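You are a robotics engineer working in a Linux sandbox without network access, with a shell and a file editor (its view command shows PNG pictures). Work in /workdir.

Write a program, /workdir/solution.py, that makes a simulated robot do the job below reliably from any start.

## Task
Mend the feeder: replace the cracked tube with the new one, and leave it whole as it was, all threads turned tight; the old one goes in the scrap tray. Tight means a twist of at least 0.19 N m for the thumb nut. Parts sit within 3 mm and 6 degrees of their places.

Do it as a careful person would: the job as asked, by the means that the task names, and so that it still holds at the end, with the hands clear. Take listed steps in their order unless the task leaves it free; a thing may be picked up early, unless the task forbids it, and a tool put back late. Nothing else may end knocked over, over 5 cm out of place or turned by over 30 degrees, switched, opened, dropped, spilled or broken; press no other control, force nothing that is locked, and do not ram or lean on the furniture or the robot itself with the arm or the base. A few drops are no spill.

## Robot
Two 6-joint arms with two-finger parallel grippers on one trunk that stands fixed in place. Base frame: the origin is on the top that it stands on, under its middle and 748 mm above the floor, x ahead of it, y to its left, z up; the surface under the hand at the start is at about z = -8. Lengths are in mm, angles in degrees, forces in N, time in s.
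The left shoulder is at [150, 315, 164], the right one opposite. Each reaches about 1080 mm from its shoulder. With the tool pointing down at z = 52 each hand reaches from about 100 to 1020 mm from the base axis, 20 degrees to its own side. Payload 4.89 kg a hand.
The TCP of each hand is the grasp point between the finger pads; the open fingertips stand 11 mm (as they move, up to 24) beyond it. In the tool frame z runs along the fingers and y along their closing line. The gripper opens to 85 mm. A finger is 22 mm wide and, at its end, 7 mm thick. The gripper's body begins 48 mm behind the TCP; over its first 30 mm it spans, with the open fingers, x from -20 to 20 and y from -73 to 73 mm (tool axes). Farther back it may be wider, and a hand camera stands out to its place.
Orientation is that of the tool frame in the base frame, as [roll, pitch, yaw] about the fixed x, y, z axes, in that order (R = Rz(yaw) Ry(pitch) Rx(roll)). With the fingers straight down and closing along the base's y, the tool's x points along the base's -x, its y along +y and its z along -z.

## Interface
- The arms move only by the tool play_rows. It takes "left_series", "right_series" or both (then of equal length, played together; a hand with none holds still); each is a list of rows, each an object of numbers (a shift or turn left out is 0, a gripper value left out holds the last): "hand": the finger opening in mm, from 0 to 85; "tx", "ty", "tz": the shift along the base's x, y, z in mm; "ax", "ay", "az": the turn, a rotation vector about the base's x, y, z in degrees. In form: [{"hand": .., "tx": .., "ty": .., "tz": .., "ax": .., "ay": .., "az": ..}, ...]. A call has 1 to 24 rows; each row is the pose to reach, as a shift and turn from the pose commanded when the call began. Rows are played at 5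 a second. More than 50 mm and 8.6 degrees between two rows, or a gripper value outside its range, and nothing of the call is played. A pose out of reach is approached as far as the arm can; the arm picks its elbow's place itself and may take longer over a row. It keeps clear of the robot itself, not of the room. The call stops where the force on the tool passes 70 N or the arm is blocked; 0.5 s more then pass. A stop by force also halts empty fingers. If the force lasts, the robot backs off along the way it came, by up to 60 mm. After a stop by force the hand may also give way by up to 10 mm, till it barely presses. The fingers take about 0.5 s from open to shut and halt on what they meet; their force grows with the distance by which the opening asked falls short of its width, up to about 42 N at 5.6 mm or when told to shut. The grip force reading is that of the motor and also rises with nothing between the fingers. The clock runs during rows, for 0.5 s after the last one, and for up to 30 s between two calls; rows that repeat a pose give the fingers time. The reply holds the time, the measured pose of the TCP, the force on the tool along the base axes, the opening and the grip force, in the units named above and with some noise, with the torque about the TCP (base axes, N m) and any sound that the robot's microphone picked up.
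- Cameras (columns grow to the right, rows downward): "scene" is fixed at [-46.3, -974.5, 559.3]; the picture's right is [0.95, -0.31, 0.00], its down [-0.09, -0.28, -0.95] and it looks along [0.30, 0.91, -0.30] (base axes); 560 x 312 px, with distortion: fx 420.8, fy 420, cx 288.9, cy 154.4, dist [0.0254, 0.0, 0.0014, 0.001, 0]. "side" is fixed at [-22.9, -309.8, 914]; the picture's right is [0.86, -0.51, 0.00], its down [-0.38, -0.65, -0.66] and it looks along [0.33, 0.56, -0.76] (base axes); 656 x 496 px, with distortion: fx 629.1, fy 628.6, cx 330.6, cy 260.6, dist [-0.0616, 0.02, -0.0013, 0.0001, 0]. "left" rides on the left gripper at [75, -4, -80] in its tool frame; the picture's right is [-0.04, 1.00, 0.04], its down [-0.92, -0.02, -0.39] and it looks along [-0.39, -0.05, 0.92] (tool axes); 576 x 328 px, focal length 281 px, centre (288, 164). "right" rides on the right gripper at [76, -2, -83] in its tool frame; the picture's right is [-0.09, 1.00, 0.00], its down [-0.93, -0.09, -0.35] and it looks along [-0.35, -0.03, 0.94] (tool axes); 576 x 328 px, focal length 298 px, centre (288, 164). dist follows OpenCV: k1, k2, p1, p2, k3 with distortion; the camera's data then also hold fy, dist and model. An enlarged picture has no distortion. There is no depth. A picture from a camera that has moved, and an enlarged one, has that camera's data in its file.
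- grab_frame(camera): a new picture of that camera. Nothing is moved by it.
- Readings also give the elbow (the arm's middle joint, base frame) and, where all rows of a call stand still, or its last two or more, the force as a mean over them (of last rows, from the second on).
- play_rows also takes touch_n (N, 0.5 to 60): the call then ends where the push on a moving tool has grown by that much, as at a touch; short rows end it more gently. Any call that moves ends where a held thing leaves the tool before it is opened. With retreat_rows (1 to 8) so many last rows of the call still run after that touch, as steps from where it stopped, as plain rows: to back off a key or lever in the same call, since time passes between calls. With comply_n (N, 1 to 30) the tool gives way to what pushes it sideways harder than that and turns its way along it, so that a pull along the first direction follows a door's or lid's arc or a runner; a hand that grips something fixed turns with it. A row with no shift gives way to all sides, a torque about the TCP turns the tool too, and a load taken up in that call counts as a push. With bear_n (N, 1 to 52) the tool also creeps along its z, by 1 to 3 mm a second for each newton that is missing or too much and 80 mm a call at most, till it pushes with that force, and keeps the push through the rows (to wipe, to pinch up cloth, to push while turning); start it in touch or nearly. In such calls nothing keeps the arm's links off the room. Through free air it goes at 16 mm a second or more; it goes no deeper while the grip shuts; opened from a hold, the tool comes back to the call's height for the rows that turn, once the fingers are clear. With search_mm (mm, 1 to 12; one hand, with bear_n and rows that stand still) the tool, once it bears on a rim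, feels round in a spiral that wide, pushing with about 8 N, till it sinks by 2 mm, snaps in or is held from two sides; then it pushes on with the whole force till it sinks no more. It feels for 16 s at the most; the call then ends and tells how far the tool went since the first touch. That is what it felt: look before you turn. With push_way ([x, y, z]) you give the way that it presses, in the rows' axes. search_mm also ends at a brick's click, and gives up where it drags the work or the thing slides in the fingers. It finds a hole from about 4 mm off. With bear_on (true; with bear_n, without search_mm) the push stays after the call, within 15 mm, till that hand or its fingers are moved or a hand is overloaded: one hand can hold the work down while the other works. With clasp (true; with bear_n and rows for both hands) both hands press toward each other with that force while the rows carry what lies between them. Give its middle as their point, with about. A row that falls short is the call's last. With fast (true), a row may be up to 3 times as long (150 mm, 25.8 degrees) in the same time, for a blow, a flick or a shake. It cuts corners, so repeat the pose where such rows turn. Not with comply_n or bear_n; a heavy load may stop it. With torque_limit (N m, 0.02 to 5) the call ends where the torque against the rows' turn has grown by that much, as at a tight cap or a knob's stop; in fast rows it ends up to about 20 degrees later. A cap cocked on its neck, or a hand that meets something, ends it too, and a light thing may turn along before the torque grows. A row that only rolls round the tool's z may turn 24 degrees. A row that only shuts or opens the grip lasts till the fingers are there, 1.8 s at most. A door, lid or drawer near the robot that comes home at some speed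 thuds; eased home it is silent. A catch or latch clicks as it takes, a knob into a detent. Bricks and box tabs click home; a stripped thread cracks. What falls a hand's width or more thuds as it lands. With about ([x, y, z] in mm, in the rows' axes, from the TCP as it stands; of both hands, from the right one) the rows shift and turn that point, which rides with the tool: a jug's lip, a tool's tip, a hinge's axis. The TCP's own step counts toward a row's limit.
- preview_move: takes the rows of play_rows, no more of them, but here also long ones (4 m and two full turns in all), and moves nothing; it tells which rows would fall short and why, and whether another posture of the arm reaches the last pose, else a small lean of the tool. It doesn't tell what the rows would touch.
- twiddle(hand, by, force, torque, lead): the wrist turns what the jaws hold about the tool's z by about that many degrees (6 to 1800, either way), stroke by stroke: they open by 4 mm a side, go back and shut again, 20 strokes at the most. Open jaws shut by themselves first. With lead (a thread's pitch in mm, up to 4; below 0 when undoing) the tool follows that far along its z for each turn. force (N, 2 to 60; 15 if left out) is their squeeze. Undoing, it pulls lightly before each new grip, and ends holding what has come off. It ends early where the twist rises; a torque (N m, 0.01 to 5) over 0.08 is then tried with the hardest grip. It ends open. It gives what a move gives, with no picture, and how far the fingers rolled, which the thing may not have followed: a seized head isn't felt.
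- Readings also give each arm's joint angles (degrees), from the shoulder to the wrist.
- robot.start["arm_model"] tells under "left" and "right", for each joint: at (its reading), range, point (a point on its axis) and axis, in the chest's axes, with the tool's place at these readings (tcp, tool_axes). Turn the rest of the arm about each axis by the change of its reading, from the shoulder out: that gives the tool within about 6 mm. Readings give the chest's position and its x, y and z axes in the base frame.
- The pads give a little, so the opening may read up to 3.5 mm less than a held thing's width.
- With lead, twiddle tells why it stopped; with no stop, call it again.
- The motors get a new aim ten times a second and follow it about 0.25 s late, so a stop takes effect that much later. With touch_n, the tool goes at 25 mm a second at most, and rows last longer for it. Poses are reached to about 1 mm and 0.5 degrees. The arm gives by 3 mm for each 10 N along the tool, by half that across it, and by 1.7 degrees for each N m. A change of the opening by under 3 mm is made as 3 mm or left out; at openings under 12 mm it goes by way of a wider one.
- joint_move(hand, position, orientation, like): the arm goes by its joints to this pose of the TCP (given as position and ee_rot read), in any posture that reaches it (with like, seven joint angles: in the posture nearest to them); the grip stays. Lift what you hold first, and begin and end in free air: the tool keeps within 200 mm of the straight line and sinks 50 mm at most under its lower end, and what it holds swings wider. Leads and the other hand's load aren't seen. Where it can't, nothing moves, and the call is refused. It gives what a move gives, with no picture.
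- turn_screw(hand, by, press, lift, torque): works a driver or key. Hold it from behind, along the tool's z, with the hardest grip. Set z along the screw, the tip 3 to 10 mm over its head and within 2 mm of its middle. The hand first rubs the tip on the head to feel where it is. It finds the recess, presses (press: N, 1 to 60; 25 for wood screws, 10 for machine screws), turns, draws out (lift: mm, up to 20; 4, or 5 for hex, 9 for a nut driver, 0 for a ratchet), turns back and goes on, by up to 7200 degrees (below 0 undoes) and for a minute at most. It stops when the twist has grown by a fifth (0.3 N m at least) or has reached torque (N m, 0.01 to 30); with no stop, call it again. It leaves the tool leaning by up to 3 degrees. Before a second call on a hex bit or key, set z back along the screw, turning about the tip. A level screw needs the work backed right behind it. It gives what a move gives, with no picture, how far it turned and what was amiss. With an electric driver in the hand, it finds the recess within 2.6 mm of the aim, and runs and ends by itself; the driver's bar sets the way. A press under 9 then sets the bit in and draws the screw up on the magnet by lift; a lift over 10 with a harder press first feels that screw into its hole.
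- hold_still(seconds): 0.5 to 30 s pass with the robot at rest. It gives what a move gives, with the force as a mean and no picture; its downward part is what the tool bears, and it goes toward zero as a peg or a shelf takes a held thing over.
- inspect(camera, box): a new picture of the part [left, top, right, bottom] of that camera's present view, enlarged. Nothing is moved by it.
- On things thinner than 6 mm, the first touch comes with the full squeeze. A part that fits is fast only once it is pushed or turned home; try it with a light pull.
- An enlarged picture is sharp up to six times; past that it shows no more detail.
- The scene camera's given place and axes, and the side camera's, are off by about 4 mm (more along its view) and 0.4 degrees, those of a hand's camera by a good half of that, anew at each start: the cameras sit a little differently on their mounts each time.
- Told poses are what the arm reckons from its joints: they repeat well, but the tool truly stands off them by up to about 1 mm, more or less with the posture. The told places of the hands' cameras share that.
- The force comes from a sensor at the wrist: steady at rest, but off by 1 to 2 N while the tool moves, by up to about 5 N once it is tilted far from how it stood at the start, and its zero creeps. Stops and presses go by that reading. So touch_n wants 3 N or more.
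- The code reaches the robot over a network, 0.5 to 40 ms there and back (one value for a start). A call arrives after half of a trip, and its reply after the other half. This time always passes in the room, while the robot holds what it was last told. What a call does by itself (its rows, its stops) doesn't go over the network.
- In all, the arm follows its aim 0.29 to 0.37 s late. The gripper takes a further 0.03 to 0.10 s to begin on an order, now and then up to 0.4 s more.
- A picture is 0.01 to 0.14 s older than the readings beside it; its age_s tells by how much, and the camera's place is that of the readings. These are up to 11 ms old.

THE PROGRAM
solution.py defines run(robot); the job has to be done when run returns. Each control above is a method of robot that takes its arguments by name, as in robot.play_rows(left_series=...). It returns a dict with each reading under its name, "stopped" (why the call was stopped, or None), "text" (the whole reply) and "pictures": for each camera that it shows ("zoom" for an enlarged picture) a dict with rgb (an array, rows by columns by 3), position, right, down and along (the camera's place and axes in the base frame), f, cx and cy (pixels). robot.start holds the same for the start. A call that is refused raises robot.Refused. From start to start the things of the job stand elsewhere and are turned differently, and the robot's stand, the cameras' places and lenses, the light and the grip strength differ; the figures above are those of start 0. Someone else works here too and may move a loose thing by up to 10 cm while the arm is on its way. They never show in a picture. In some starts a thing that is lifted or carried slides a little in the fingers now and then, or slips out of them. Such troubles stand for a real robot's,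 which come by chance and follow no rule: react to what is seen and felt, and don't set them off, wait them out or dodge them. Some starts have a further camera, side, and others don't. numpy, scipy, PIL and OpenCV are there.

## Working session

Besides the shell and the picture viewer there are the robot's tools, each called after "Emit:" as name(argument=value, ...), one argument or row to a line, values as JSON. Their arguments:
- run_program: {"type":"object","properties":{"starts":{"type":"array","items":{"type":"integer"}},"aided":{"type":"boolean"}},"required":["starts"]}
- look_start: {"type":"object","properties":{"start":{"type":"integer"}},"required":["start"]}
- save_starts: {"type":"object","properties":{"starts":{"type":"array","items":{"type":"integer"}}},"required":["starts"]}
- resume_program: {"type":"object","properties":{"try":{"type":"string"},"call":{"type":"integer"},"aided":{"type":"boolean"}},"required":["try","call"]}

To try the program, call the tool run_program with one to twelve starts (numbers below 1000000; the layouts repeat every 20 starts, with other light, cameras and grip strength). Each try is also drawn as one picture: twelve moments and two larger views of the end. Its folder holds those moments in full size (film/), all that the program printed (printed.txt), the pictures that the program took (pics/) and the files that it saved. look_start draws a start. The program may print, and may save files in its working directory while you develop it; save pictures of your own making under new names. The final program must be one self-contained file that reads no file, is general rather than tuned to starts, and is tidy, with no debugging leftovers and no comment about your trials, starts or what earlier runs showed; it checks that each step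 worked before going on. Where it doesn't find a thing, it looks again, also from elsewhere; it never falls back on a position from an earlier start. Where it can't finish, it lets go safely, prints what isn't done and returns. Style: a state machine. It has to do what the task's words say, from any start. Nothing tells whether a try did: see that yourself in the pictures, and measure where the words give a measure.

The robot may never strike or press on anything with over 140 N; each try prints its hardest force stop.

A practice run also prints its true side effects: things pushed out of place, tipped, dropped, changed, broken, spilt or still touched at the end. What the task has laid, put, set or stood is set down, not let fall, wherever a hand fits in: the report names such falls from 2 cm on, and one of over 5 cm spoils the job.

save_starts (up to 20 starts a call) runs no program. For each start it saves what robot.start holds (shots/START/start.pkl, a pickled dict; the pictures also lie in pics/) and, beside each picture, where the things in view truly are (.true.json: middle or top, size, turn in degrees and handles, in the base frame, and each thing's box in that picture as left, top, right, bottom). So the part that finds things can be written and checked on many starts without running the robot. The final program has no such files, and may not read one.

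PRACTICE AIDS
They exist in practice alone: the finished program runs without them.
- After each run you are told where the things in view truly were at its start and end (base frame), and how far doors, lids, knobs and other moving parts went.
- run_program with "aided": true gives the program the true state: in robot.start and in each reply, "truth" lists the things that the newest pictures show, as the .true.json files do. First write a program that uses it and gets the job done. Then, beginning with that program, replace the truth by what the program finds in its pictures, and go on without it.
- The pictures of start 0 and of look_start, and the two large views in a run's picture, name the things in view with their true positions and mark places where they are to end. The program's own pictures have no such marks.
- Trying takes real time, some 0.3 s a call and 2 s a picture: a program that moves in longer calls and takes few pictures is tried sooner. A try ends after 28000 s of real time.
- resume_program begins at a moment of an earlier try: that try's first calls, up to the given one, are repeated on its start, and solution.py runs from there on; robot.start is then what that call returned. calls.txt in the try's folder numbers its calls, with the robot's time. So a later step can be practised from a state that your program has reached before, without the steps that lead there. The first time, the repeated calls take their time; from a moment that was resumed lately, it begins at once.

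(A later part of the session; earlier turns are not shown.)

```bash
cd /workdir/dev && cat src/g_scout.py
```

```text
# ------------------------------------------------------------ finding things

TABLE_AREA = (-80, 520, -480, 600)
TABLE_TILES = grid((70, 370), (-300, 60, 420))
VIEW_SHIFTS = ((0, 0, 0, 0, 0), (40, 130, -40, 0, -5), (40, -130, -40, 0, -5), (0, 0, 0, 0, 15))
SURE = 0.62  # the support from which a thing counts as seen


class Scout:
    """Looks over the table with both hands' cameras and keeps the room's things up to date."""

    def __init__(self, room):
        self.room, self.arms, self.things = room, room.arms, room.things

    def view(self, arm, points=None):
        links = np.concatenate([MAST] + [each.balls(each.pose) for each in self.arms])
        away = np.linalg.norm(links[:, :3] - arm.tcp, axis=1)
        farthest = np.inf if points is None else np.linalg.norm(points - arm.tcp, axis=1).max()
        links = links[(away > 160) & (away < farthest)]
        return View(arm.picture(points), arm.tcp, arm.axes, arm.gap, arm.mount, links)

    def travel(self, arm, goal, gap=None, held=None):
        for pose in self.room.route(arm, arm.unwound(goal[None])[0], max(gap or 0, arm.gap), held):
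            arm.move(pose, 30 if held else 40, gap)

    def overview(self, area):
        return [self.view(arm, grid(area[:2], area[2:], [self.room.table])) for arm in self.arms]

    def man_lookouts(self, shift=VIEW_SHIFTS[0]):
        """Bring both hands to their lookouts, or beside them; the one that makes room goes first."""
        for arm in sorted(self.arms, key=lambda arm: arm.inward * (arm.lookout + shift - arm.pose)[1]):
            if not arm.stands_at(arm.lookout + shift):
                arm.move(arm.lookout + shift)

    def seek(self, name, attempt):
        """Make an attempt at finding a thing from one viewpoint after another."""
        for shift in VIEW_SHIFTS:
            self.man_lookouts(shift)
            found = attempt()
            if found:
                break
        self.man_lookouts()
        if not found:
            raise Trouble(f"the {name} is nowhere to be seen")
        self.things[name] = found

    def align_cameras(self):
        """Turn each camera that is not calibrated so that it sees the feeder where that is known to be."""
        feeder = self.things["feeder"]
        for arm in (arm for arm in self.arms if not arm.calibrated):
            view = self.view(arm, feeder.hull(30))
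            sureness, seen = sight(view, feeder, reach=16)
            if sureness > 0.5:
                spin = np.degrees(np.cross(unit(seen.middle - view.eye), unit(feeder.middle - view.eye)))
                arm.mount = arm.mount + np.r_[0, 0, 0, spin @ arm.axes]

    def closely(self, thing):
        """The support for a thing in enlarged pictures, and where they show it."""
        others = self.room.others(thing.name)
        arms = sorted(self.arms, key=lambda arm: not arm.calibrated)
        sightings = []
        for arm in arms:
            sightings.append(sight(self.view(arm, thing.hull(20)), thing, others))
            if sightings[-1][0] > 0.75:
                break
        return max(sightings, key=lambda sighting: sighting[0])

    def examine(self, guess):
        """The same for a part that may lie in any way; this takes both cameras."""
        views = [self.view(arm, guess.hull(25)) for arm in self.arms]
        leans = range(0, 91 if guess.shape.reversible else 181, 30)
        ways = [way.moved(guess.middle * [1, 1, 0]) for way in resting(guess.name, self.room.table, guess.scale, leans)]
        sureness, part = likeliest(views, ways, grid(span(16, 2), span(16, 2), (0, 5)), self.room.others(guess.name))
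        rise = part.bottom - self.room.ground(part.middle)
        return (sureness - 0.05) * (abs(rise) < 10), part.moved(-rise * UP)

    def candidates(self, views, guesses, area, step, height=0.0):
        """The best matches in an area, among the spots that are free at a height over the table."""
        skip = [guesses[0].name]
        return search(views, guesses, area, step, lambda spots: self.room.bareness(spots, skip, height) > 6)[:4]

    def find_feeder(self, parts, scales):
        views = self.overview(TABLE_AREA)
        guesses = [standing("feeder", self.room.table * UP, 0, scale, parts) for scale in scales]
        for guess in self.candidates(views, guesses, TABLE_AREA, 8):
            feeder, mounts = register(views, (0, 1), guess, (7, 5, 4, 2.5, 1.5))
            if support(views, feeder) > SURE:
                for arm, mount in zip(self.arms, mounts):
                    arm.mount = arm.mount if arm.calibrated else mount
                return feeder

    def find_fixture(self, name, views, yaws, scales, area):
        """Find the leaflet or the tray, whose yaw and size are not known."""
        guesses = [standing(name, self.room.table * UP, yaw, scale) for yaw, scale in product(yaws, scales)]
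        others = self.room.others(name)
        fits = [refine(views, guess, 12 * LEVEL, [6 * UP], 0.06, others, (7, 5, 4, 2.5, 1.5))
                for guess in self.candidates(views, guesses, area, 9)]
        return surest((support(views, thing, others), thing) for thing in fits)

    def find_leaflet(self):
        return self.find_fixture("leaflet", [self.view(arm) for arm in self.arms],
                                 span(35, 5), (0.96, 1.02, 1.08), (260, 620, -360, 360))

    def find_tray(self):
        return self.find_fixture("tray", self.overview(TABLE_AREA), span(40, 10), (1.0, 1.12), TABLE_AREA)

    def find_standing(self, name):
        guesses = resting(name, self.room.table, self.things["feeder"].scale, [0])
        return surest(map(self.closely, self.candidates(self.overview(TABLE_AREA), guesses, TABLE_AREA, 4)))

    def find_fallen(self, name, near):
        """Find a part however it lies, looking round a place first and then farther and farther off."""
        guesses = resting(name, self.room.table, self.things["feeder"].scale, SHAPES[name].leans)
        tiles = sorted(TABLE_TILES, key=lambda tile: level_distance(tile, near))
        for (x, y), half in [(near[:2], 110)] + [(tile, 180) for tile in tiles]:
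            area = (x - half, x + half, y - half, y + half)
            found = surest(map(self.examine, self.candidates(self.overview(area), guesses, area, 4, 14)))
            if found:
                return found

    def discover(self):
        """Find all the things of the job as they stand at the beginning."""
        self.seek("feeder", lambda: self.find_feeder(FOUND_ORDER, (1.0, 1.1)))
        self.room.table = self.things["feeder"].at[2]
        self.seek("leaflet", self.find_leaflet)
        self.seek("tray", self.find_tray)
        self.seek("new tube", lambda: self.find_standing("new tube")
                  or self.find_fallen("new tube", self.things["feeder"].at))
        self.room.depth = max(400, *(thing.at[0] + 110 for thing in self.room.others("leaflet")))

    def find_again(self, name):
        lost = self.things[name]
        if name == "feeder":
            self.seek(name, lambda: self.find_feeder(lost.parts, [lost.scale]))
            self.things[name] = lost.moved((self.things[name].at - lost.at) * [1, 1, 0])
        elif name == "tray":
            self.seek(name, self.find_tray)
        else:
            self.seek(name, lambda: self.find_fallen(name, lost.middle))

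    def in_place(self, name):
        """Whether a thing is where it was, or so near to it that it is found at once."""
        sureness, seen = self.closely(self.things[name])
        if sureness > SURE and level_distance(seen.at, self.things[name].at) > 8:
            self.things[name] = seen
        return sureness > SURE


def surest(sightings):
    """The best supported thing, if that is enough; the search ends at a beyond-doubt one."""
    best, found = SURE, None
    for sureness, thing in sightings:
        if sureness > best:
            best, found = sureness, thing
        if best > 0.8:
            break
    return found
```

```bash
cd /workdir/dev && cat src/h_job.py
```

```text
# ------------------------------------------------------------- state machine

THREAD_PITCH = 1.0
THREAD_START = 166.6  # height of the nut's foot where it meets the thread, at scale 1
SNUG, LOOSE, TIGHT_ENOUGH, TIGHT = 0.08, 0.13, 0.22, 0.36
PRESS, HARD_PRESS = 5.0, 9.0  # on the nut, to keep the feeder from turning along
PECKS = [np.zeros(3)] + sorted(level_shifts(5.3, 1.3), key=lambda shift: np.hypot(shift[0] / 1.8, shift[1]))[:27]
STATIONS = ((-90, 0, 290), (-45, 40, 150), (45, 40, 150), (90, 0, 290))  # yaw, tilt and height by the feeder
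MOST_STEPS, MOST_TROUBLES, MOST_REPEATS = 400, 16, 4


class Job:
    """Each state is a method that does one step, checks it and returns the next state."""

    def __init__(self, robot):
        self.robot = robot
        self.arms = [Arm(robot, side) for side in ("right", "left")]
        self.room = Room(self.arms)
        self.things = self.room.things
        self.scout = Scout(self.room)
        self.arm = None          # the arm at work; the other one is parked
        self.name = None         # the part that is being handled
        self.errand = None       # the state that delivers it
        self.plan = None
        self.held = None         # the part in the tool frame, while it is in the fingers
        self.lost = set()        # the things that have to be found again
        self.handled = set()     # the parts that have been gripped so far
        self.tight = False
        self.reviewed = False    # whether nothing was handled since the last look over the table

    def run(self):
        state, troubles = self.start, []
        for _ in range(MOST_STEPS):
            try:
                state = state()
            except (Trouble, self.robot.Refused) as trouble:
                print(f"{state.__name__}: {trouble}")
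                troubles.append((self.name, str(trouble)))
                hopeless = len(troubles) >= MOST_TROUBLES or troubles.count(troubles[-1]) >= MOST_REPEATS
                state = self.give_up if hopeless else self.recover
            if not state:
                return
        self.give_up()

    # States that look and decide.

    def start(self):
        """Raise both hands to where their cameras see the whole table."""
        for arm in self.arms:
            arm.move(at_height(arm.pose, max(arm.pose[2], 430)) - [25, 0, 0, 0, 0])
        self.scout.man_lookouts()
        self.things.clear()
        self.scout.discover()
        self.arm = min(self.arms, key=lambda arm: level_distance(arm.base, self.feeder.at))
        return self.choose

    def review(self):
        """Check from above that all things are where they should be, and find those that are not."""
        rod = self.feeder.at
        self.look_from_above()
        if "feeder" in self.lost or not self.scout.in_place("feeder"):
            self.scout.find_again("feeder")
            self.lost.discard("feeder")
        self.scout.align_cameras()
        for thing in self.room.others("feeder", "leaflet"):
            if thing.name not in self.lost and not self.scout.in_place(thing.name):
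                self.lost.add(thing.name)
        for name in sorted(self.lost):
            if level_distance(self.things[name].middle, rod) > 45 or not self.found_on_rod(name):
                self.look_from_above()
                self.scout.find_again(name)
            self.lost.remove(name)
        self.reviewed = True
        return self.choose

    def choose(self):
        """Decide which part goes where next, and plan how."""
        if self.lost:
            return self.review
        self.attach()
        self.name, self.errand = self.next_errand()
        if not self.errand:
            return None if self.reviewed else self.review
        if self.name in self.feeder.parts:
            self.detach()
        grips, goals = grip_poses(self.part), self.goals()
        for margin, arm in product(MARGINS, sorted(self.arms, key=lambda arm: arm is not self.arm)):
            self.plan = self.room.transfer(arm, self.part, grips, goals, margin)
            if self.plan:
                self.employ(arm)
                return self.calibrate if not arm.calibrated else self.aim if self.errand == self.mount else self.pick
        raise Trouble(f"neither arm has room to move the {self.name}")

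    def calibrate(self):
        """Look at the feeder from several sides to learn how the hand's camera really sits."""
        self.attach()
        self.withdraw()
        arm, feeder = self.arm, self.feeder
        views = [self.scout.view(arm, feeder.hull(15)), *self.circle_feeder(STATIONS)]
        _, feeder = best_match(views, [feeder], grid(span(8, 2), span(8, 2), span(12, 2)), 2)
        feeder, (mount,) = register(views, [0] * len(views), feeder, (10, 8, 6, 4, 2.5, 1.5))
        if min(support([view], feeder) for view in views) < 0.5:
            raise Trouble("the pictures of the feeder do not agree")
        if "collar" not in self.handled:
            rest = replace(feeder, parts=tuple(name for name in feeder.parts if name != "collar"))
            feeder = max((feeder.moved(rotation=spin * UP) for spin in span(90, 1.5)),
                         key=lambda turned: support(views, turned.seat_of("collar"), [rest]))
        arm.mount, arm.calibrated = mount, True
        self.things.update({name: thing.moved((feeder.at[2] - self.room.table) * UP)
                            for name, thing in self.things.items()})
        self.things.update({name: replace(thing, scale=feeder.scale)
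                            for name, thing in self.things.items() if thing.shape.width})
        self.things["feeder"], self.room.table = feeder, feeder.at[2]
        return self.choose

    def aim(self):
        """With the hand still empty, see the rod from where the next part will come."""
        plan = self.plan
        pose = standing_poses(self.part, plan.grip[None], plan.place, plan.yaw - plan.grip[3])[0]
        self.scout.travel(self.arm, backed_off(pose), opening(self.part))
        return self.pick if self.inspect_feeder() else self.choose

    # States that move a part.

    def pick(self):
        """Look at the part from close by, then grip it."""
        arm, planned = self.arm, self.plan.grip
        seated = self.seated(self.part)
        turning = self.name == "nut" and self.on_rod(self.part)
        if turning:
            way = 1 if self.errand == self.screw else -1
            planned[3] += way * arm.roll_left(planned, way)
        self.scout.travel(arm, backed_off(planned), opening(self.part))
        for reach in (12, 40):
            view = self.scout.view(arm, self.part.hull(reach + 10))
            sureness, part = sight(view, self.part, self.room.others(self.name), reach)
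            if sureness > SURE:
                break
        else:
            self.lost.add(self.name)
            raise Trouble(f"the {self.name} is not where it was")
        self.things[self.name] = part
        if seated:
            self.things["feeder"] = replace(self.feeder, at=np.r_[part.at[:2], self.room.table])
        grips = arm.unwound(grip_poses(part))
        grip = grips[np.abs(grips - planned)[:, 3:].sum(1).argmin()]
        grip[3] = planned[3] if turning else grip[3]
        if np.abs(grip - planned).max() > 10:
            return self.choose
        if arm.feel(grip):
            self.room.failed_grips.append(grip)
            raise Trouble(f"the hand met something on its way to the {self.name}")
        if turning and self.errand != self.screw:
            self.take_hold(part, HARD_GRIP)
            return self.loosen
        self.take_hold(part)
        return self.screw if turning else self.lift

    def lift(self):
        """Raise the part off the rod or the table."""
        arm = self.arm
        start = arm.pose
        if arm.feel(raised(start, 8), 4, 10):
            arm.move(start)
            self.release()
            raise Trouble(f"the {self.name} is stuck")
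        top = self.rod_top + 16 if self.on_rod(self.part) else self.room.table + 33
        arm.move(raised(arm.pose, max(top - self.part.bottom, 0)), 12)
        return self.errand

    def put_aside(self):
        self.carry_over(self.plan.place + STAND_OFF * UP)
        self.set_down(self.plan.place)
        return self.choose

    def scrap(self):
        self.carry_over(self.plan.place + STAND_OFF * UP)
        self.confirm("tray")
        self.set_down(self.plan.place)
        return self.choose

    def mount(self):
        """Lower the part over the rod; where it catches, try a little aside or as the rod pushes it."""
        arm, seat = self.arm, self.feeder.seat_of(self.name).at
        if self.name == "nut":
            self.plan.yaw += arm.roll_left(np.r_[seat + 40 * UP, self.plan.yaw, 0], 1)
        self.carry_over(np.r_[seat[:2], self.rod_top + 18])
        self.confirm("feeder")
        entry = seat[2] + 6 if "tube" in self.name else self.rod_top
        home = self.feeder.point(THREAD_START)[2] if self.name == "nut" else seat[2]
        arm.zero()
        for peck in PECKS:
            self.gauge()
            spot = seat + turn(arm.pose[3] * UP) @ peck
            arm.feel(self.pose_for(np.r_[spot[:2], min(entry + 8, self.part.at[2])]))
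            push = arm.load * [1, 1, 0]
            if self.part.at[2] < entry and np.linalg.norm(push) > 2.5:
                arm.bear()
                arm.nudge(0.7 * unit(push))
                spot = seat = np.r_[self.part.at[:2], seat[2]]
            if arm.feel(self.pose_for(spot - 6 * UP), 3) and -3.5 < self.part.at[2] - home < 2.5:
                return self.screw if self.name == "nut" else self.leave_mounted
            arm.move(raised(arm.pose, 7))
        raise Trouble(f"the {self.name} does not go down to its seat")

    def leave_mounted(self):
        self.release()
        self.things[self.name] = self.feeder.seat_of(self.name)
        self.attach()
        self.tight &= self.inspect_feeder()
        return self.choose

    # States that turn the nut.

    def loosen(self):
        """Undo the nut by short strokes until it turns freely."""
        arm, twists = self.arm, []
        while len(twists) < 3 or min(twists[-3:]) < -LOOSE:
            if len(twists) == 30:
                raise Trouble("the nut does not come loose")
            if self.slid_down_nut:
                self.regrip(-1, HARD_GRIP)
            arm.bear(HARD_PRESS)
            twists.append(self.turn_nut(6))
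            if len(twists) > 12:
                arm.calibrated = False  # the feeder may have turned along
        arm.bear(0)
        return self.unscrew

    def unscrew(self):
        """Run the loose nut off the thread."""
        arm = self.arm
        for _ in range(16):
            self.turn_nut(arm.roll_left(arm.pose, 1))
            if not self.threaded():
                return self.lift
            self.regrip(-1)
        raise Trouble("the nut does not come off")

    def screw(self):
        """Run the nut down until it is snug: by whole strokes at first, by short ones near the roof."""
        arm, misses = self.arm, 0
        seat = self.feeder.seat_of("nut").at
        for _ in range(200):
            room, near = arm.roll_left(arm.pose, -1), self.part.at[2] < seat[2] + 2.5
            if room > 70:
                arm.bear(PRESS)
                twist = self.turn_nut(-20) if near else self.turn_nut(-room, torque_limit=2 * SNUG)
                if twist > SNUG:
                    return self.tighten
            elif self.threaded():
                self.regrip(1)
            elif misses < 2:
                misses += 1
                self.turn_nut(arm.roll_left(arm.pose, 1))
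            else:
                raise Trouble("the nut does not take the thread")
        raise Trouble("the nut does not run down")

    def tighten(self):
        """Turn the snug nut on by small steps, reading the twist after each."""
        arm = self.arm
        for press, next_grip in ((PRESS, HARD_GRIP), (HARD_PRESS, GRIP), (HARD_PRESS, GRIP)):
            twists = [0.0]
            while len(twists) < 20 and arm.roll_left(arm.pose, -1) > 3 and not self.slid_down_nut:
                if arm.load[2] < press - 4:
                    arm.bear(press)
                twists.append(self.turn_nut(-3 if max(twists) < 0.2 else -2))
                lasting = np.minimum(twists[1:], twists[:-1]) >= TIGHT_ENOUGH
                if lasting[:-5].any() or (lasting.any() and twists[-1] >= TIGHT):
                    self.tight = True
                    return self.leave_mounted
                if len(twists) > 8 and max(twists) < LOOSE:
                    return self.screw
            self.regrip(1, next_grip)
        raise Trouble("the nut does not get tight")

    # States after a trouble.

    def recover(self):
        """Free the hand, then look the table over."""
        if not self.arm:
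            return self.start
        self.free_hand()
        return self.review

    def give_up(self):
        """Leave the hands empty and clear, and tell what is not done."""
        for step in (self.free_hand, self.lower_in_place, self.withdraw) if self.arm else ():
            try:
                step()
            except (Trouble, self.robot.Refused) as trouble:
                print(f"{step.__name__}: {trouble}")
        parts = self.feeder.parts if "feeder" in self.things else FOUND_ORDER
        undone = [f"the {name} is not mounted" for name in MENDED_ORDER if name not in parts]
        undone += ["the cracked tube is not in the tray"] * (not self.scrapped or "cracked tube" in self.lost)
        undone += ["the nut has not been tightened"] * (not self.tight)
        print("Not done:", "; ".join(undone or ["the last check"]))

    # What the states share.

    @property
    def feeder(self):
        return self.things["feeder"]

    @property
    def part(self):
        return self.held.riding_on(self.arm.tcp, self.arm.axes) if self.held else self.things[self.name]

    @property
    def rod_top(self):
        return self.feeder.point(SHAPES["dish"].height)[2]

    @property
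    def slid_down_nut(self):
        """Whether the pads have crept so far down the nut that they are about to touch the roof."""
        return self.part.at[2] < self.feeder.seat_of("nut").at[2] - 2.5

    @property
    def scrapped(self):
        tray, tube = self.things.get("tray"), self.things.get("cracked tube")
        return bool(tray and tube and np.abs(tray.local(tube.middle)[:2]).max() < 42)

    def withdraw(self):
        if not self.arm.stands_at(self.arm.lookout):
            self.scout.travel(self.arm, self.arm.lookout, 85)

    def look_from_above(self):
        self.withdraw()
        self.scout.man_lookouts()

    def employ(self, arm):
        """Make this the arm at work, and park the other."""
        if arm is not self.arm:
            self.withdraw()
        for other in self.arms:
            if other is not arm and not other.stands_at(other.park):
                other.move(other.park)
        if arm.stands_at(arm.park):
            arm.move(arm.lookout)
        self.arm, self.reviewed = arm, False

    def on_rod(self, part):
        return part.lean < 20 and level_distance(part.middle, self.feeder.at) < 20

    def next_errand(self):
        parts = self.feeder.parts
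        for part in self.room.others("feeder", "leaflet", "tray", "cracked tube"):
            if part.lean > 1 or part.at[2] > self.room.table + 2:
                return part.name, self.put_aside
        if "cracked tube" in parts[:-1]:
            return parts[-1], self.put_aside
        if not self.scrapped:
            return "cracked tube", self.scrap
        if parts != MENDED_ORDER:
            return MENDED_ORDER[len(parts)], self.mount
        return "nut", None if self.tight else self.screw

    def goals(self):
        """Where the part may go, as (cost, place, spin), the best first."""
        part = self.part
        if self.errand == self.put_aside:
            spots = self.room.free_spots(part)
            return sorted(((cost, spot, spin) for (cost, spot), spin in product(spots, (0, 45, -45, 90, -90, 180))),
                          key=lambda goal: goal[0] + 0.4 * abs(goal[2]))
        if self.errand == self.scrap:
            return [(0, self.things["tray"].at + 4 * UP, spin) for spin in range(0, 360, 30)]
        return [(40 * bool(spin), self.feeder.seat_of(self.name).at, self.feeder.yaw - part.yaw + spin)
                for spin in range(0, 360, part.shape.period or 30)]

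    def belongs_on_top(self, name):
        parts = self.feeder.parts + (name,)
        return parts in (FOUND_ORDER[:len(parts)], MENDED_ORDER[:len(parts)])

    def attach(self):
        """Count a loose part that stands at its seat to the feeder."""
        for part in self.room.others():
            if self.belongs_on_top(part.name) and self.seated(part):
                self.things["feeder"] = replace(self.feeder, parts=self.feeder.parts + (part.name,))
                del self.things[part.name]

    def detach(self):
        """Count the feeder's top part as a loose one."""
        *below, top = self.feeder.parts
        self.things[top] = self.feeder.seat_of(top)
        self.things["feeder"] = replace(self.feeder, parts=tuple(below))

    def seated(self, part):
        """Whether a part sits at its place in the feeder."""
        off = part.middle - self.feeder.seat_of(part.name).middle
        skew = wrap(part.yaw - self.feeder.yaw, part.shape.period) if part.shape.period else 0
        return np.hypot(*off[:2]) < 4 and abs(off[2]) < 3 and part.lean < 6 and abs(skew) < 3.5

    def circle_feeder(self, stations):
        """Pictures of the feeder, each from as near to its station as there is room."""
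        arm, feeder = self.arm, self.feeder
        for yaw, tilt, height in stations:
            yaws = bearing(feeder.at - arm.base) + yaw + np.array(sorted(span(90, 10), key=abs))
            poses = arm.unwound(backed_off(poses_holding(np.zeros(3), feeder.point(60), yaws, tilt),
                                           (height - 60) * feeder.scale))
            for pose in poses[self.room.clearance(arm, poses, 85) > 15][:1]:
                self.scout.travel(arm, pose, 85)
                yield self.scout.view(arm, replace(feeder, parts=FOUND_ORDER).hull(10))

    def found_on_rod(self, name):
        """See from two sides whether a lost part is on the rod."""
        if not self.belongs_on_top(name):
            return False
        self.employ(self.arm)
        views = [self.scout.view(self.arm, self.feeder.hull(15)), *self.circle_feeder(STATIONS[1:3])][-2:]
        seat = self.feeder.seat_of(name).at
        ways = [way.moved(seat * [1, 1, 0]) for way in resting(name, seat[2], self.feeder.scale, (0, 15))]
        sureness, part = likeliest(views, ways, grid(span(14, 2), span(14, 2), range(0, 10, 2)), [self.feeder])
        if sureness < SURE or part.bottom < seat[2] - 5:
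            return False
        self.things[name] = part
        return True

    def confirm(self, name):
        """Check that the thing below the held part has not been moved."""
        thing = self.things[name]
        view = self.scout.view(self.arm, thing.hull(10))
        in_view = len(view.edges_of(thing, [self.part])[0]) > 25
        if in_view and sight(view, thing, [self.part], 6)[0] < 0.42:
            self.lost.add(name)
            raise Trouble(f"the {name} is not where it was")

    def inspect_feeder(self):
        """Measure where the rod stands, and tell whether the top part sits properly."""
        feeder = self.feeder
        view = self.scout.view(self.arm, feeder.hull(4))
        sureness, feeder = sight(view, feeder, self.room.others("feeder"))
        if sureness < 0.45:
            self.lost.add("feeder")
            raise Trouble("the feeder is not where it was")
        dish = refine([view], feeder.seat_of("dish"), 2 * LEVEL, others=[replace(feeder, parts=feeder.parts[1:])])
        self.things["feeder"] = replace(feeder, at=dish.at)
        name = feeder.parts[-1]
        if name != "dish":
            self.detach()
            self.things[name] = sight_on_rod(view, self.feeder, name)[1].squared()
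            self.attach()
        return name in self.feeder.parts

    def take_hold(self, part, force=GRIP):
        arm = self.arm
        if not arm.grip(grip_width(part), force):
            arm.set_gap(opening(part))
            raise Trouble(f"the fingers did not close on the {self.name}")
        self.things.pop(self.name)
        self.handled.add(self.name)
        self.held = part.seen_from(arm.tcp, arm.axes)
        self.held = self.held.moved(self.held.middle * [0, -1, 0])

    def gauge(self):
        arm, part = self.arm, self.part
        self.held = in_fingers(self.scout.view(arm, part.hull(14)), part).seen_from(arm.tcp, arm.axes)

    def pose_for(self, place, yaw=None):
        """The tool pose that stands the held part upright at a place."""
        spin = 0.0 if yaw is None else yaw - self.arm.pose[3]
        if yaw is None and self.errand == self.mount and self.part.shape.period:
            spin = wrap(self.feeder.yaw - self.part.yaw, 180)
        return standing_poses(self.part, self.arm.pose[None], place, spin)[0]

    def carry_over(self, place):
        self.scout.travel(self.arm, self.pose_for(place, self.plan.yaw), held=self.held)

    def set_down(self, place):
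        self.gauge()
        self.arm.move(self.pose_for(place + STAND_OFF * UP))
        touched = self.arm.feel(self.pose_for(place - 15 * UP))
        part = self.part
        if not touched or part.bottom > place[2] + 15:
            self.room.failed_spots.append(place)
            raise Trouble(f"the {self.name} did not come down on a bare place")
        self.release()
        self.things[self.name] = standing(self.name, np.r_[part.at[:2], place[2]], part.yaw, part.scale)
        if part.lean > 10:
            self.lost.add(self.name)

    def let_go(self, gap):
        if self.name == "nut" and self.on_rod(self.part):
            self.arm.bear(0)
        self.things[self.name], self.held = self.part, None
        self.arm.set_gap(gap)

    def release(self):
        self.let_go(opening(self.part))
        self.arm.move(backed_off(self.arm.pose), 20)

    def free_hand(self):
        """Put down what the fingers hold, or note that it is gone, and get clear of the things."""
        arm = self.arm
        if self.held and not arm.least_gap:
            self.lost.add(self.name)
            self.things[self.name], self.held = self.part.moved((self.room.table - self.part.bottom) * UP), None
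        elif self.held and self.name == "nut" and self.on_rod(self.part) and self.threaded():
            self.release()
        elif self.held:
            self.errand = self.put_aside
            self.lift()
            plan = self.room.transfer(arm, self.part, arm.pose[None], self.goals(), 0)
            if not plan:
                raise Trouble(f"there is no place to put the {self.name} down")
            self.plan = plan
            self.put_aside()
        if arm.tcp[2] < self.rod_top + 40:
            arm.move(backed_off(arm.pose), 15)

    def lower_in_place(self):
        if self.held and self.arm.feel(at_height(self.arm.pose, self.room.table)):
            self.release()

    def turn_nut(self, angle, **limit):
        """Returns the twist that the turn met, counted toward tight."""
        stopped = self.arm.roll(angle, self.part.at, THREAD_PITCH, **limit)
        if stopped and not limit:
            raise Trouble(f"turning the nut was stopped: {stopped}")
        return limit["torque_limit"] if stopped else self.arm.twist

    def regrip(self, way, force=GRIP):
        """Let the nut go, roll the wrist to the end of its range and grip again."""
        arm = self.arm
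        self.let_go(grip_width(self.part) + 12)
        height = max(self.part.at[2], self.feeder.seat_of("nut").at[2])
        nut = self.things["nut"] = replace(self.part, at=np.r_[self.part.at[:2], height], axes=AXES)
        arm.roll(way * arm.roll_left(arm.pose, way), arm.tcp)
        arm.move(np.r_[grip_poses(nut)[0, :3], arm.pose[3], 0])
        self.take_hold(nut, force)

    def threaded(self):
        """Pull lightly on the nut: while it is on the thread, it does not come along."""
        arm = self.arm
        arm.bear(0)
        height = arm.tcp[2]
        arm.nudge(3.5 * UP)
        fast = arm.tcp[2] < height + 1.5 or arm.load[2] < -3
        arm.nudge(-3.5 * UP)
        return fast


def run(robot):
    Job(robot).run()
```

```bash
cd /workdir/dev && cat hooks.py drop.py lg vw.py; ls /workdir; ls /workdir/runs 2>/dev/null | tail -30
```

```text
# ---- development hooks (not part of the final program)
import pickle as _pk, sys as _sys, traceback as _tb
np.set_printoptions(precision=1, suppress=True, linewidth=200)
_D = dict(n=0, calls=0, clock=0, truth={}, f=None)
def _log(*a):
    if _D['f'] is None: _D['f'] = open('log.txt', 'w')
    print(*a, file=_D['f'], flush=True)
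class _Robot:
    def __init__(s, r): s._r = r; s.start = r.start; s.Refused = r.Refused
    def __getattr__(s, k):
        def call(**kw):
            rep = getattr(s._r, k)(**kw); _D['calls'] += 1; _D['clock'] = rep.get('clock', _D['clock']); _D['rep'] = rep
            if k != 'play_rows':
                _D['truth'] = {t['name']: t for t in rep.get('truth') or [] if 'centre' in t}
            return rep
        return call
_TN = {'feeder': 'feeder dish', 'collar': 'perch collar', 'ring': 'top ring', 'roof': 'feeder roof', 'nut': 'thumb nut', 'tray': 'scrap tray'}
def _tr(name):
    t = _D['truth'].get(_TN.get(name, name))
    return f"TRUE {t['centre']} yaw {t['yaw']} tilt {t['tilt']}" if t else ''
def _b(t): return f"{t.name} mid {t.middle} lean {t.lean:.1f} yaw {t.yaw:.0f}"
def _wrap(owner, name, after=None, before=None):
    g = globals(); f = getattr(owner, name) if owner else g[name]
    def w(*a, **k):
        if before: before(*a, **k)
        try: r = f(*a, **k)
        except Exception as e:
            _log('  !!', name, repr(e)[:150]); raise
        if after: after(r, *a, **k)
        return r
    w.__name__ = name
    setattr(owner, name, w) if owner else g.__setitem__(name, w)
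def _view(v, sc, arm, points=None):
    _D['n'] += 1; v.n = _D['n']; job = _D['job']
    pic = {k: x for k, x in v.picture.items() if k != 'rgb'}
    th = list(sc.things.values()) + ([job.part] if job.held else [])
    _pk.dump(dict(pic=pic, png=cv2.imencode('.png', np.asarray(v.picture['rgb']))[1], tcp=v.tcp, axes=v.tool, gap=v.gap, mount=arm.mount, links=v.links,
                  side=arm.side, truth=_D['truth'], things=[(t.name, t.at, t.axes, t.scale, t.parts) for t in th]), _D['vf']); _D['vf'].flush()
def _rows(r, arm, shifts, gap=None, **o):
    fr = _sys._getframe(2); names = []
    while fr and len(names) < 8:
        names.append(fr.f_code.co_name); fr = fr.f_back
    names = [n for n in names if n not in ('w', 'play', 'move', 'run', '<listcomp>')][:2]
    _log(f"    r#{_D['calls']} t{_D['clock']:.0f} {arm.side[0]} {'<'.join(names)} n{len(shifts)} {arm.pose} g{arm.gap}/{arm.squeeze:.0f} F{arm.load} M{arm.twist:.2f}", (r or '')[:40], _D['rep'].get('heard') or '')
_wrap(Scout, 'view', _view); _wrap(Arm, 'play_shifts', _rows)
_wrap(None, 'sight', lambda r, v, t, *a, **k: _log(f"  sight v{v.n} {r[0]:.2f} {_b(r[1])} moved {r[1].middle - t.middle}", _tr(t.name)))
_wrap(None, 'register', lambda r, vs, *a: _log("  register", [(v.n, round(support([v], r[0]), 2)) for v in vs], r[0].at, round(r[0].scale, 3), np.round(r[1], 2).tolist(), _tr('feeder')))
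_wrap(Scout, 'seek', lambda r, s, n, a: _log("  found", _b(s.things[n]), round(s.things[n].scale, 3), _tr(n)))
_wrap(None, 'sight_on_rod', lambda r, v, f, n: _log(f"  onrod v{v.n} {r[0]:.2f} {_b(r[1])}", _tr(n)))
_wrap(Scout, 'examine', lambda r, s, g: _log(f"  exam v{_D['n']} {r[0]:.2f} {_b(r[1])}", _tr(g.name)))
_wrap(Job, 'found_on_rod', lambda r, j, n: _log(f"  found_on_rod v{_D['n']} {r} {_b(j.things[n])}", _tr(n)))
_wrap(Job, 'gauge', lambda r, j: _log(f"  gauge v{_D['n']} {_b(j.part)} change(tool) {j.held.middle - _D['h'].middle}", _tr(j.name)), lambda j: _D.__setitem__('h', j.held))
_wrap(Job, 'seated', lambda r, j, p: p.lean > 0.01 and _log(f"  seated {r} {p.name} off {p.middle - j.feeder.seat_of(p.name).middle} lean {p.lean:.1f} rod {j.feeder.at}", _tr(p.name)))
for _s in 'start review choose calibrate aim pick lift put_aside scrap mount leave_mounted loosen unscrew screw tighten recover give_up'.split():
    _wrap(Job, _s, before=lambda j, _s=_s: _log(f"STATE {_s} {j.name} #{_D['calls']} t{_D['clock']:.0f}"))
_wrap(Room, 'transfer', lambda r, room, arm, part, *a: _log("  plan", arm.side, part.name, r and (r.grip, r.place, round(r.yaw))))
def run(robot):
    _D['vf'] = open('views.pkl', 'wb'); _D['job'] = job = Job(_Robot(robot))
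    try: job.run()
    except Exception: _log(_tb.format_exc()); print(_tb.format_exc()[-600:])
    print('end', _D['clock'], _D['calls'], _D['n'])

# ---- forced low drops
_X = dict(plan={}, rng=None)
_call0 = _Robot.__getattr__
def _ga(s, k):
    f = _call0(s, k)
    if k != 'play_rows': return f
    def call(**kw):
        j = _D['job']
        if _X['rng'] is None: _X['rng'] = np.random.default_rng(int(abs(s.start['left_position'][0] * 1000 + s.start['pictures']['left']['f'] * 77)) + SEED)
        names = set(); fr = _sys._getframe(1); rng = _X['rng']
        while fr: names.add(fr.f_code.co_name); fr = fr.f_back
        key = (j.name, j.errand and j.errand.__name__)
        if j.held and 'free_hand' not in names and {'lift', 'set_down', 'mount'} & names and 'carry_over' not in names:
            if key not in _X['plan']: _X['plan'][key] = (CHOICE(rng, *key), rng.uniform(8, 45), j.part.at[2])
            how, h, z0 = _X['plan'][key]
            side = j.arm.side; rows = kw[side + '_series']; zs = j.part.at[2] + np.array([r['tz'] for r in rows])
            hit = zs >= z0 + min(h, 30 if z0 < j.room.table + 5 or j.name == 'nut' else 99) - (12 if j.name == 'nut' else 0) if how == 'up' and 'lift' in names else zs <= j.plan.place[2] + (35 if how == 'tip' else h) if how in ('down', 'tip') and 'lift' not in names else zs < -999
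            if hit.any():
                _X['plan'][key] = (None, 0, 0); g = j.arm.gap
                f(**{side + '_series': rows[:hit.argmax() + 1]})
                if how == 'tip':
                    a = j.arm.axes[:, 1] * (60 if j.arm.pose[4] > 20 else 55)
                    f(**{side + '_series': [dict(zip(('ax', 'ay', 'az'), map(float, a * i / 8))) for i in range(1, 9)]})
                rep = dict(f(**{side + '_series': [{'hand': min(85.0, g + 20)}, {}, {}]})); rep[side + '_finger_gap'] = g - 9
                _log(f"DROP {key} {how} h{h:.0f}"); _X.setdefault('all', []).append(f"{key[0][:5]}/{key[1][0]}/{how}{h:.0f}")
                return rep
        return f(**kw)
    return call
_Robot.__getattr__ = _ga
import builtins as _bi
def print(*a, **k):
    if 'file' in k or 'slipped out' not in str(a[0]): _bi.print(*a, **k)
    if a[0] == 'end': _bi.print(*_X.get('all', ()))
MOST_TROUBLES = 24
#!/bin/bash
# lg RUN FROM_CALL TO_CALL : log excerpt
awk -v a=$2 -v b=$3 '{if(match($0,/#[0-9]+/)) n=substr($0,RSTART+1,RLENGTH-1)+0; if(n>=a&&n<=b) print}' /workdir/runs/$1/log.txt | sed 's/  */ /g; s/\[ /[/g; s/ \]/]/g; s/ lean 0.0//; s/ tilt 0//; s/\.0\([],]\)/\1/g; s/stopped in row/STOP/; s/array//g; s/ (\(right\|left\) hand)//' | cut -c1-${4:-150}
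from common import *
S=load_src(); np.set_printoptions(precision=2,suppress=True,linewidth=170)
TN={'feeder':'feeder dish','dish':'feeder dish','collar':'perch collar','ring':'top ring','roof':'feeder roof','nut':'thumb nut','tray':'scrap tray'}
_C={}
def recs(run):
    if run not in _C:
        f=open(glob.glob(f'/workdir/runs/{run}/views.pkl')[0],'rb'); L=[None]
        try:
            while 1: L.append(pickle.load(f))
        except Exception: pass
        _C[run]=L
    return _C[run]
def view(run,n):
    d=recs(run)[n]; v=S.View({**d['pic'],'rgb':cv2.imdecode(d['png'],1)},d['tcp'],d['axes'],d['gap'],d['mount'],d['links'])
    v.things={t[0]:S.Body(*t) for t in d['things']}; v.truth={k:d['truth'][TN.get(k,k)] for k in list(S.SHAPES)+['feeder'] if TN.get(k,k) in d['truth']}; v.mount=d['mount']; v.side=d['side']; return v
if __name__=='__main__':
    cols,W=int(sys.argv[1]),int(sys.argv[2]); ims=[]
    for a in sys.argv[3:]:
        if 'start' in a: run=a; continue
        v=view(run,int(a.rstrip('p'))); ims.append(overlay(v,[] if a.endswith('p') else [t for t in v.things.values()],2,label=f'{run[4:]} v{a}'))
    sheet(ims,cols,W)
__pycache__
dev
pics
runs
shots
solution.py
start0
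013_start56
013_start57
014_start0
014_start1
014_start13
014_start2
014_start3
014_start5
014_start7
014_start8
015_start58
015_start59
015_start60
015_start61
015_start62
015_start63
015_start64
015_start65
015_start66
015_start67
016_start58
017_start58
018_start58
019_start63
020_start11
020_start14
020_start58
020_start63
020_start8
020_start9
```

```bash
cd /workdir/runs; for r in 020_start58 020_start63 020_start11 020_start8 020_start14; do echo == $r; cat $r/printed.txt | cut -c1-200; grep -n "DROP\|!! \(choose\|loosen\|review\)" $r/log.txt | cut -c1-140; done
```

```text
== 020_start58
choose: neither arm has room to move the nut
choose: neither arm has room to move the nut
choose: neither arm has room to move the nut
choose: neither arm has room to move the nut
Not done: the new tube is not mounted; the nut is not mounted; the cracked tube is not in the tray; the nut has not been tightened
end 174.9 141 48
nut/p/tip17
108:DROP ('nut', 'put_aside') tip h17
133:  !! choose Trouble('neither arm has room to move the nut')
150:  !! choose Trouble('neither arm has room to move the nut')
167:  !! choose Trouble('neither arm has room to move the nut')
184:  !! choose Trouble('neither arm has room to move the nut')
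== 020_start63
start: the right arm fell short of its goal
choose: neither arm has room to move the nut
choose: neither arm has room to move the nut
choose: neither arm has room to move the nut
choose: neither arm has room to move the nut
Not done: the new tube is not mounted; the nut is not mounted; the cracked tube is not in the tray; the nut has not been tightened
end 176.4 148 53
nut/p/tip26
117:DROP ('nut', 'put_aside') tip h26
142:  !! choose Trouble('neither arm has room to move the nut')
159:  !! choose Trouble('neither arm has room to move the nut')
176:  !! choose Trouble('neither arm has room to move the nut')
193:  !! choose Trouble('neither arm has room to move the nut')
== 020_start11
pick: the fingers did not close on the roof
choose: neither arm has room to move the roof
choose: neither arm has room to move the roof
choose: neither arm has room to move the roof
choose: neither arm has room to move the roof
Not done: the roof is not mounted; the nut is not mounted; the nut has not been tightened
end 825.5 612 205
nut/p/up12 roof/p/down11 ring/p/up13 short/p/tip10 colla/p/up39 crack/s/down28 colla/m/up18
103:DROP ('nut', 'put_aside') up h12
168:DROP ('roof', 'put_aside') down h11
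193:DROP ('ring', 'put_aside') up h13
245:DROP ('short tube', 'put_aside') tip h10
307:DROP ('collar', 'put_aside') up h39
364:DROP ('cracked tube', 'scrap') down h28
425:DROP ('collar', 'mount') up h18
733:  !! choose Trouble('neither arm has room to move the roof')
749:  !! choose Trouble('neither arm has room to move the roof')
765:  !! choose Trouble('neither arm has room to move the roof')
781:  !! choose Trouble('neither arm has room to move the roof')
== 020_start8
loosen: the nut does not come loose
review: the feeder is nowhere to be seen
review: the feeder is nowhere to be seen
review: the left arm fell short of its goal
review: the feeder is nowhere to be seen
review: the feeder is nowhere to be seen
Not done: the new tube is not mounted; the roof is not mounted; the nut is not mounted; the cracked tube is not in the tray; the nut has not been tightened
end 362.8 287 82
nut/p/up41 roof/p/up13
96:DROP ('nut', 'put_aside') up h41
166:  !! loosen Trouble('the nut does not come loose')
216:DROP ('roof', 'put_aside') up h13
251:  !! review Trouble('the feeder is nowhere to be seen')
281:  !! review Trouble('the feeder is nowhere to be seen')
299:  !! review Trouble('the left arm fell short of its goal')
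331:  !! review Trouble('the feeder is nowhere to be seen')
361:  !! review Trouble('the feeder is nowhere to be seen')
== 020_start14
start: the right arm fell short of its goal
loosen: the nut does not come loose
loosen: the nut does not come loose
end 1031.1 810 231
nut/p/up37 ring/p/down39 short/p/tip12 colla/p/down17 crack/s/up31 new t/m/up41 colla/m/up24 ring/m/down20 nut/m/down33
100:DROP ('nut', 'put_aside') up h37
162:  !! loosen Trouble('the nut does not come loose')
233:DROP ('ring', 'put_aside') down h39
266:DROP ('short tube', 'put_aside') tip h12
302:DROP ('collar', 'put_aside') down h17
330:DROP ('cracked tube', 'scrap') up h31
387:DROP ('new tube', 'mount') up h41
527:DROP ('collar', 'mount') up h24
626:DROP ('ring', 'mount') down h20
695:DROP ('nut', 'mount') down h33
763:  !! loosen Trouble('the nut does not come loose')
```

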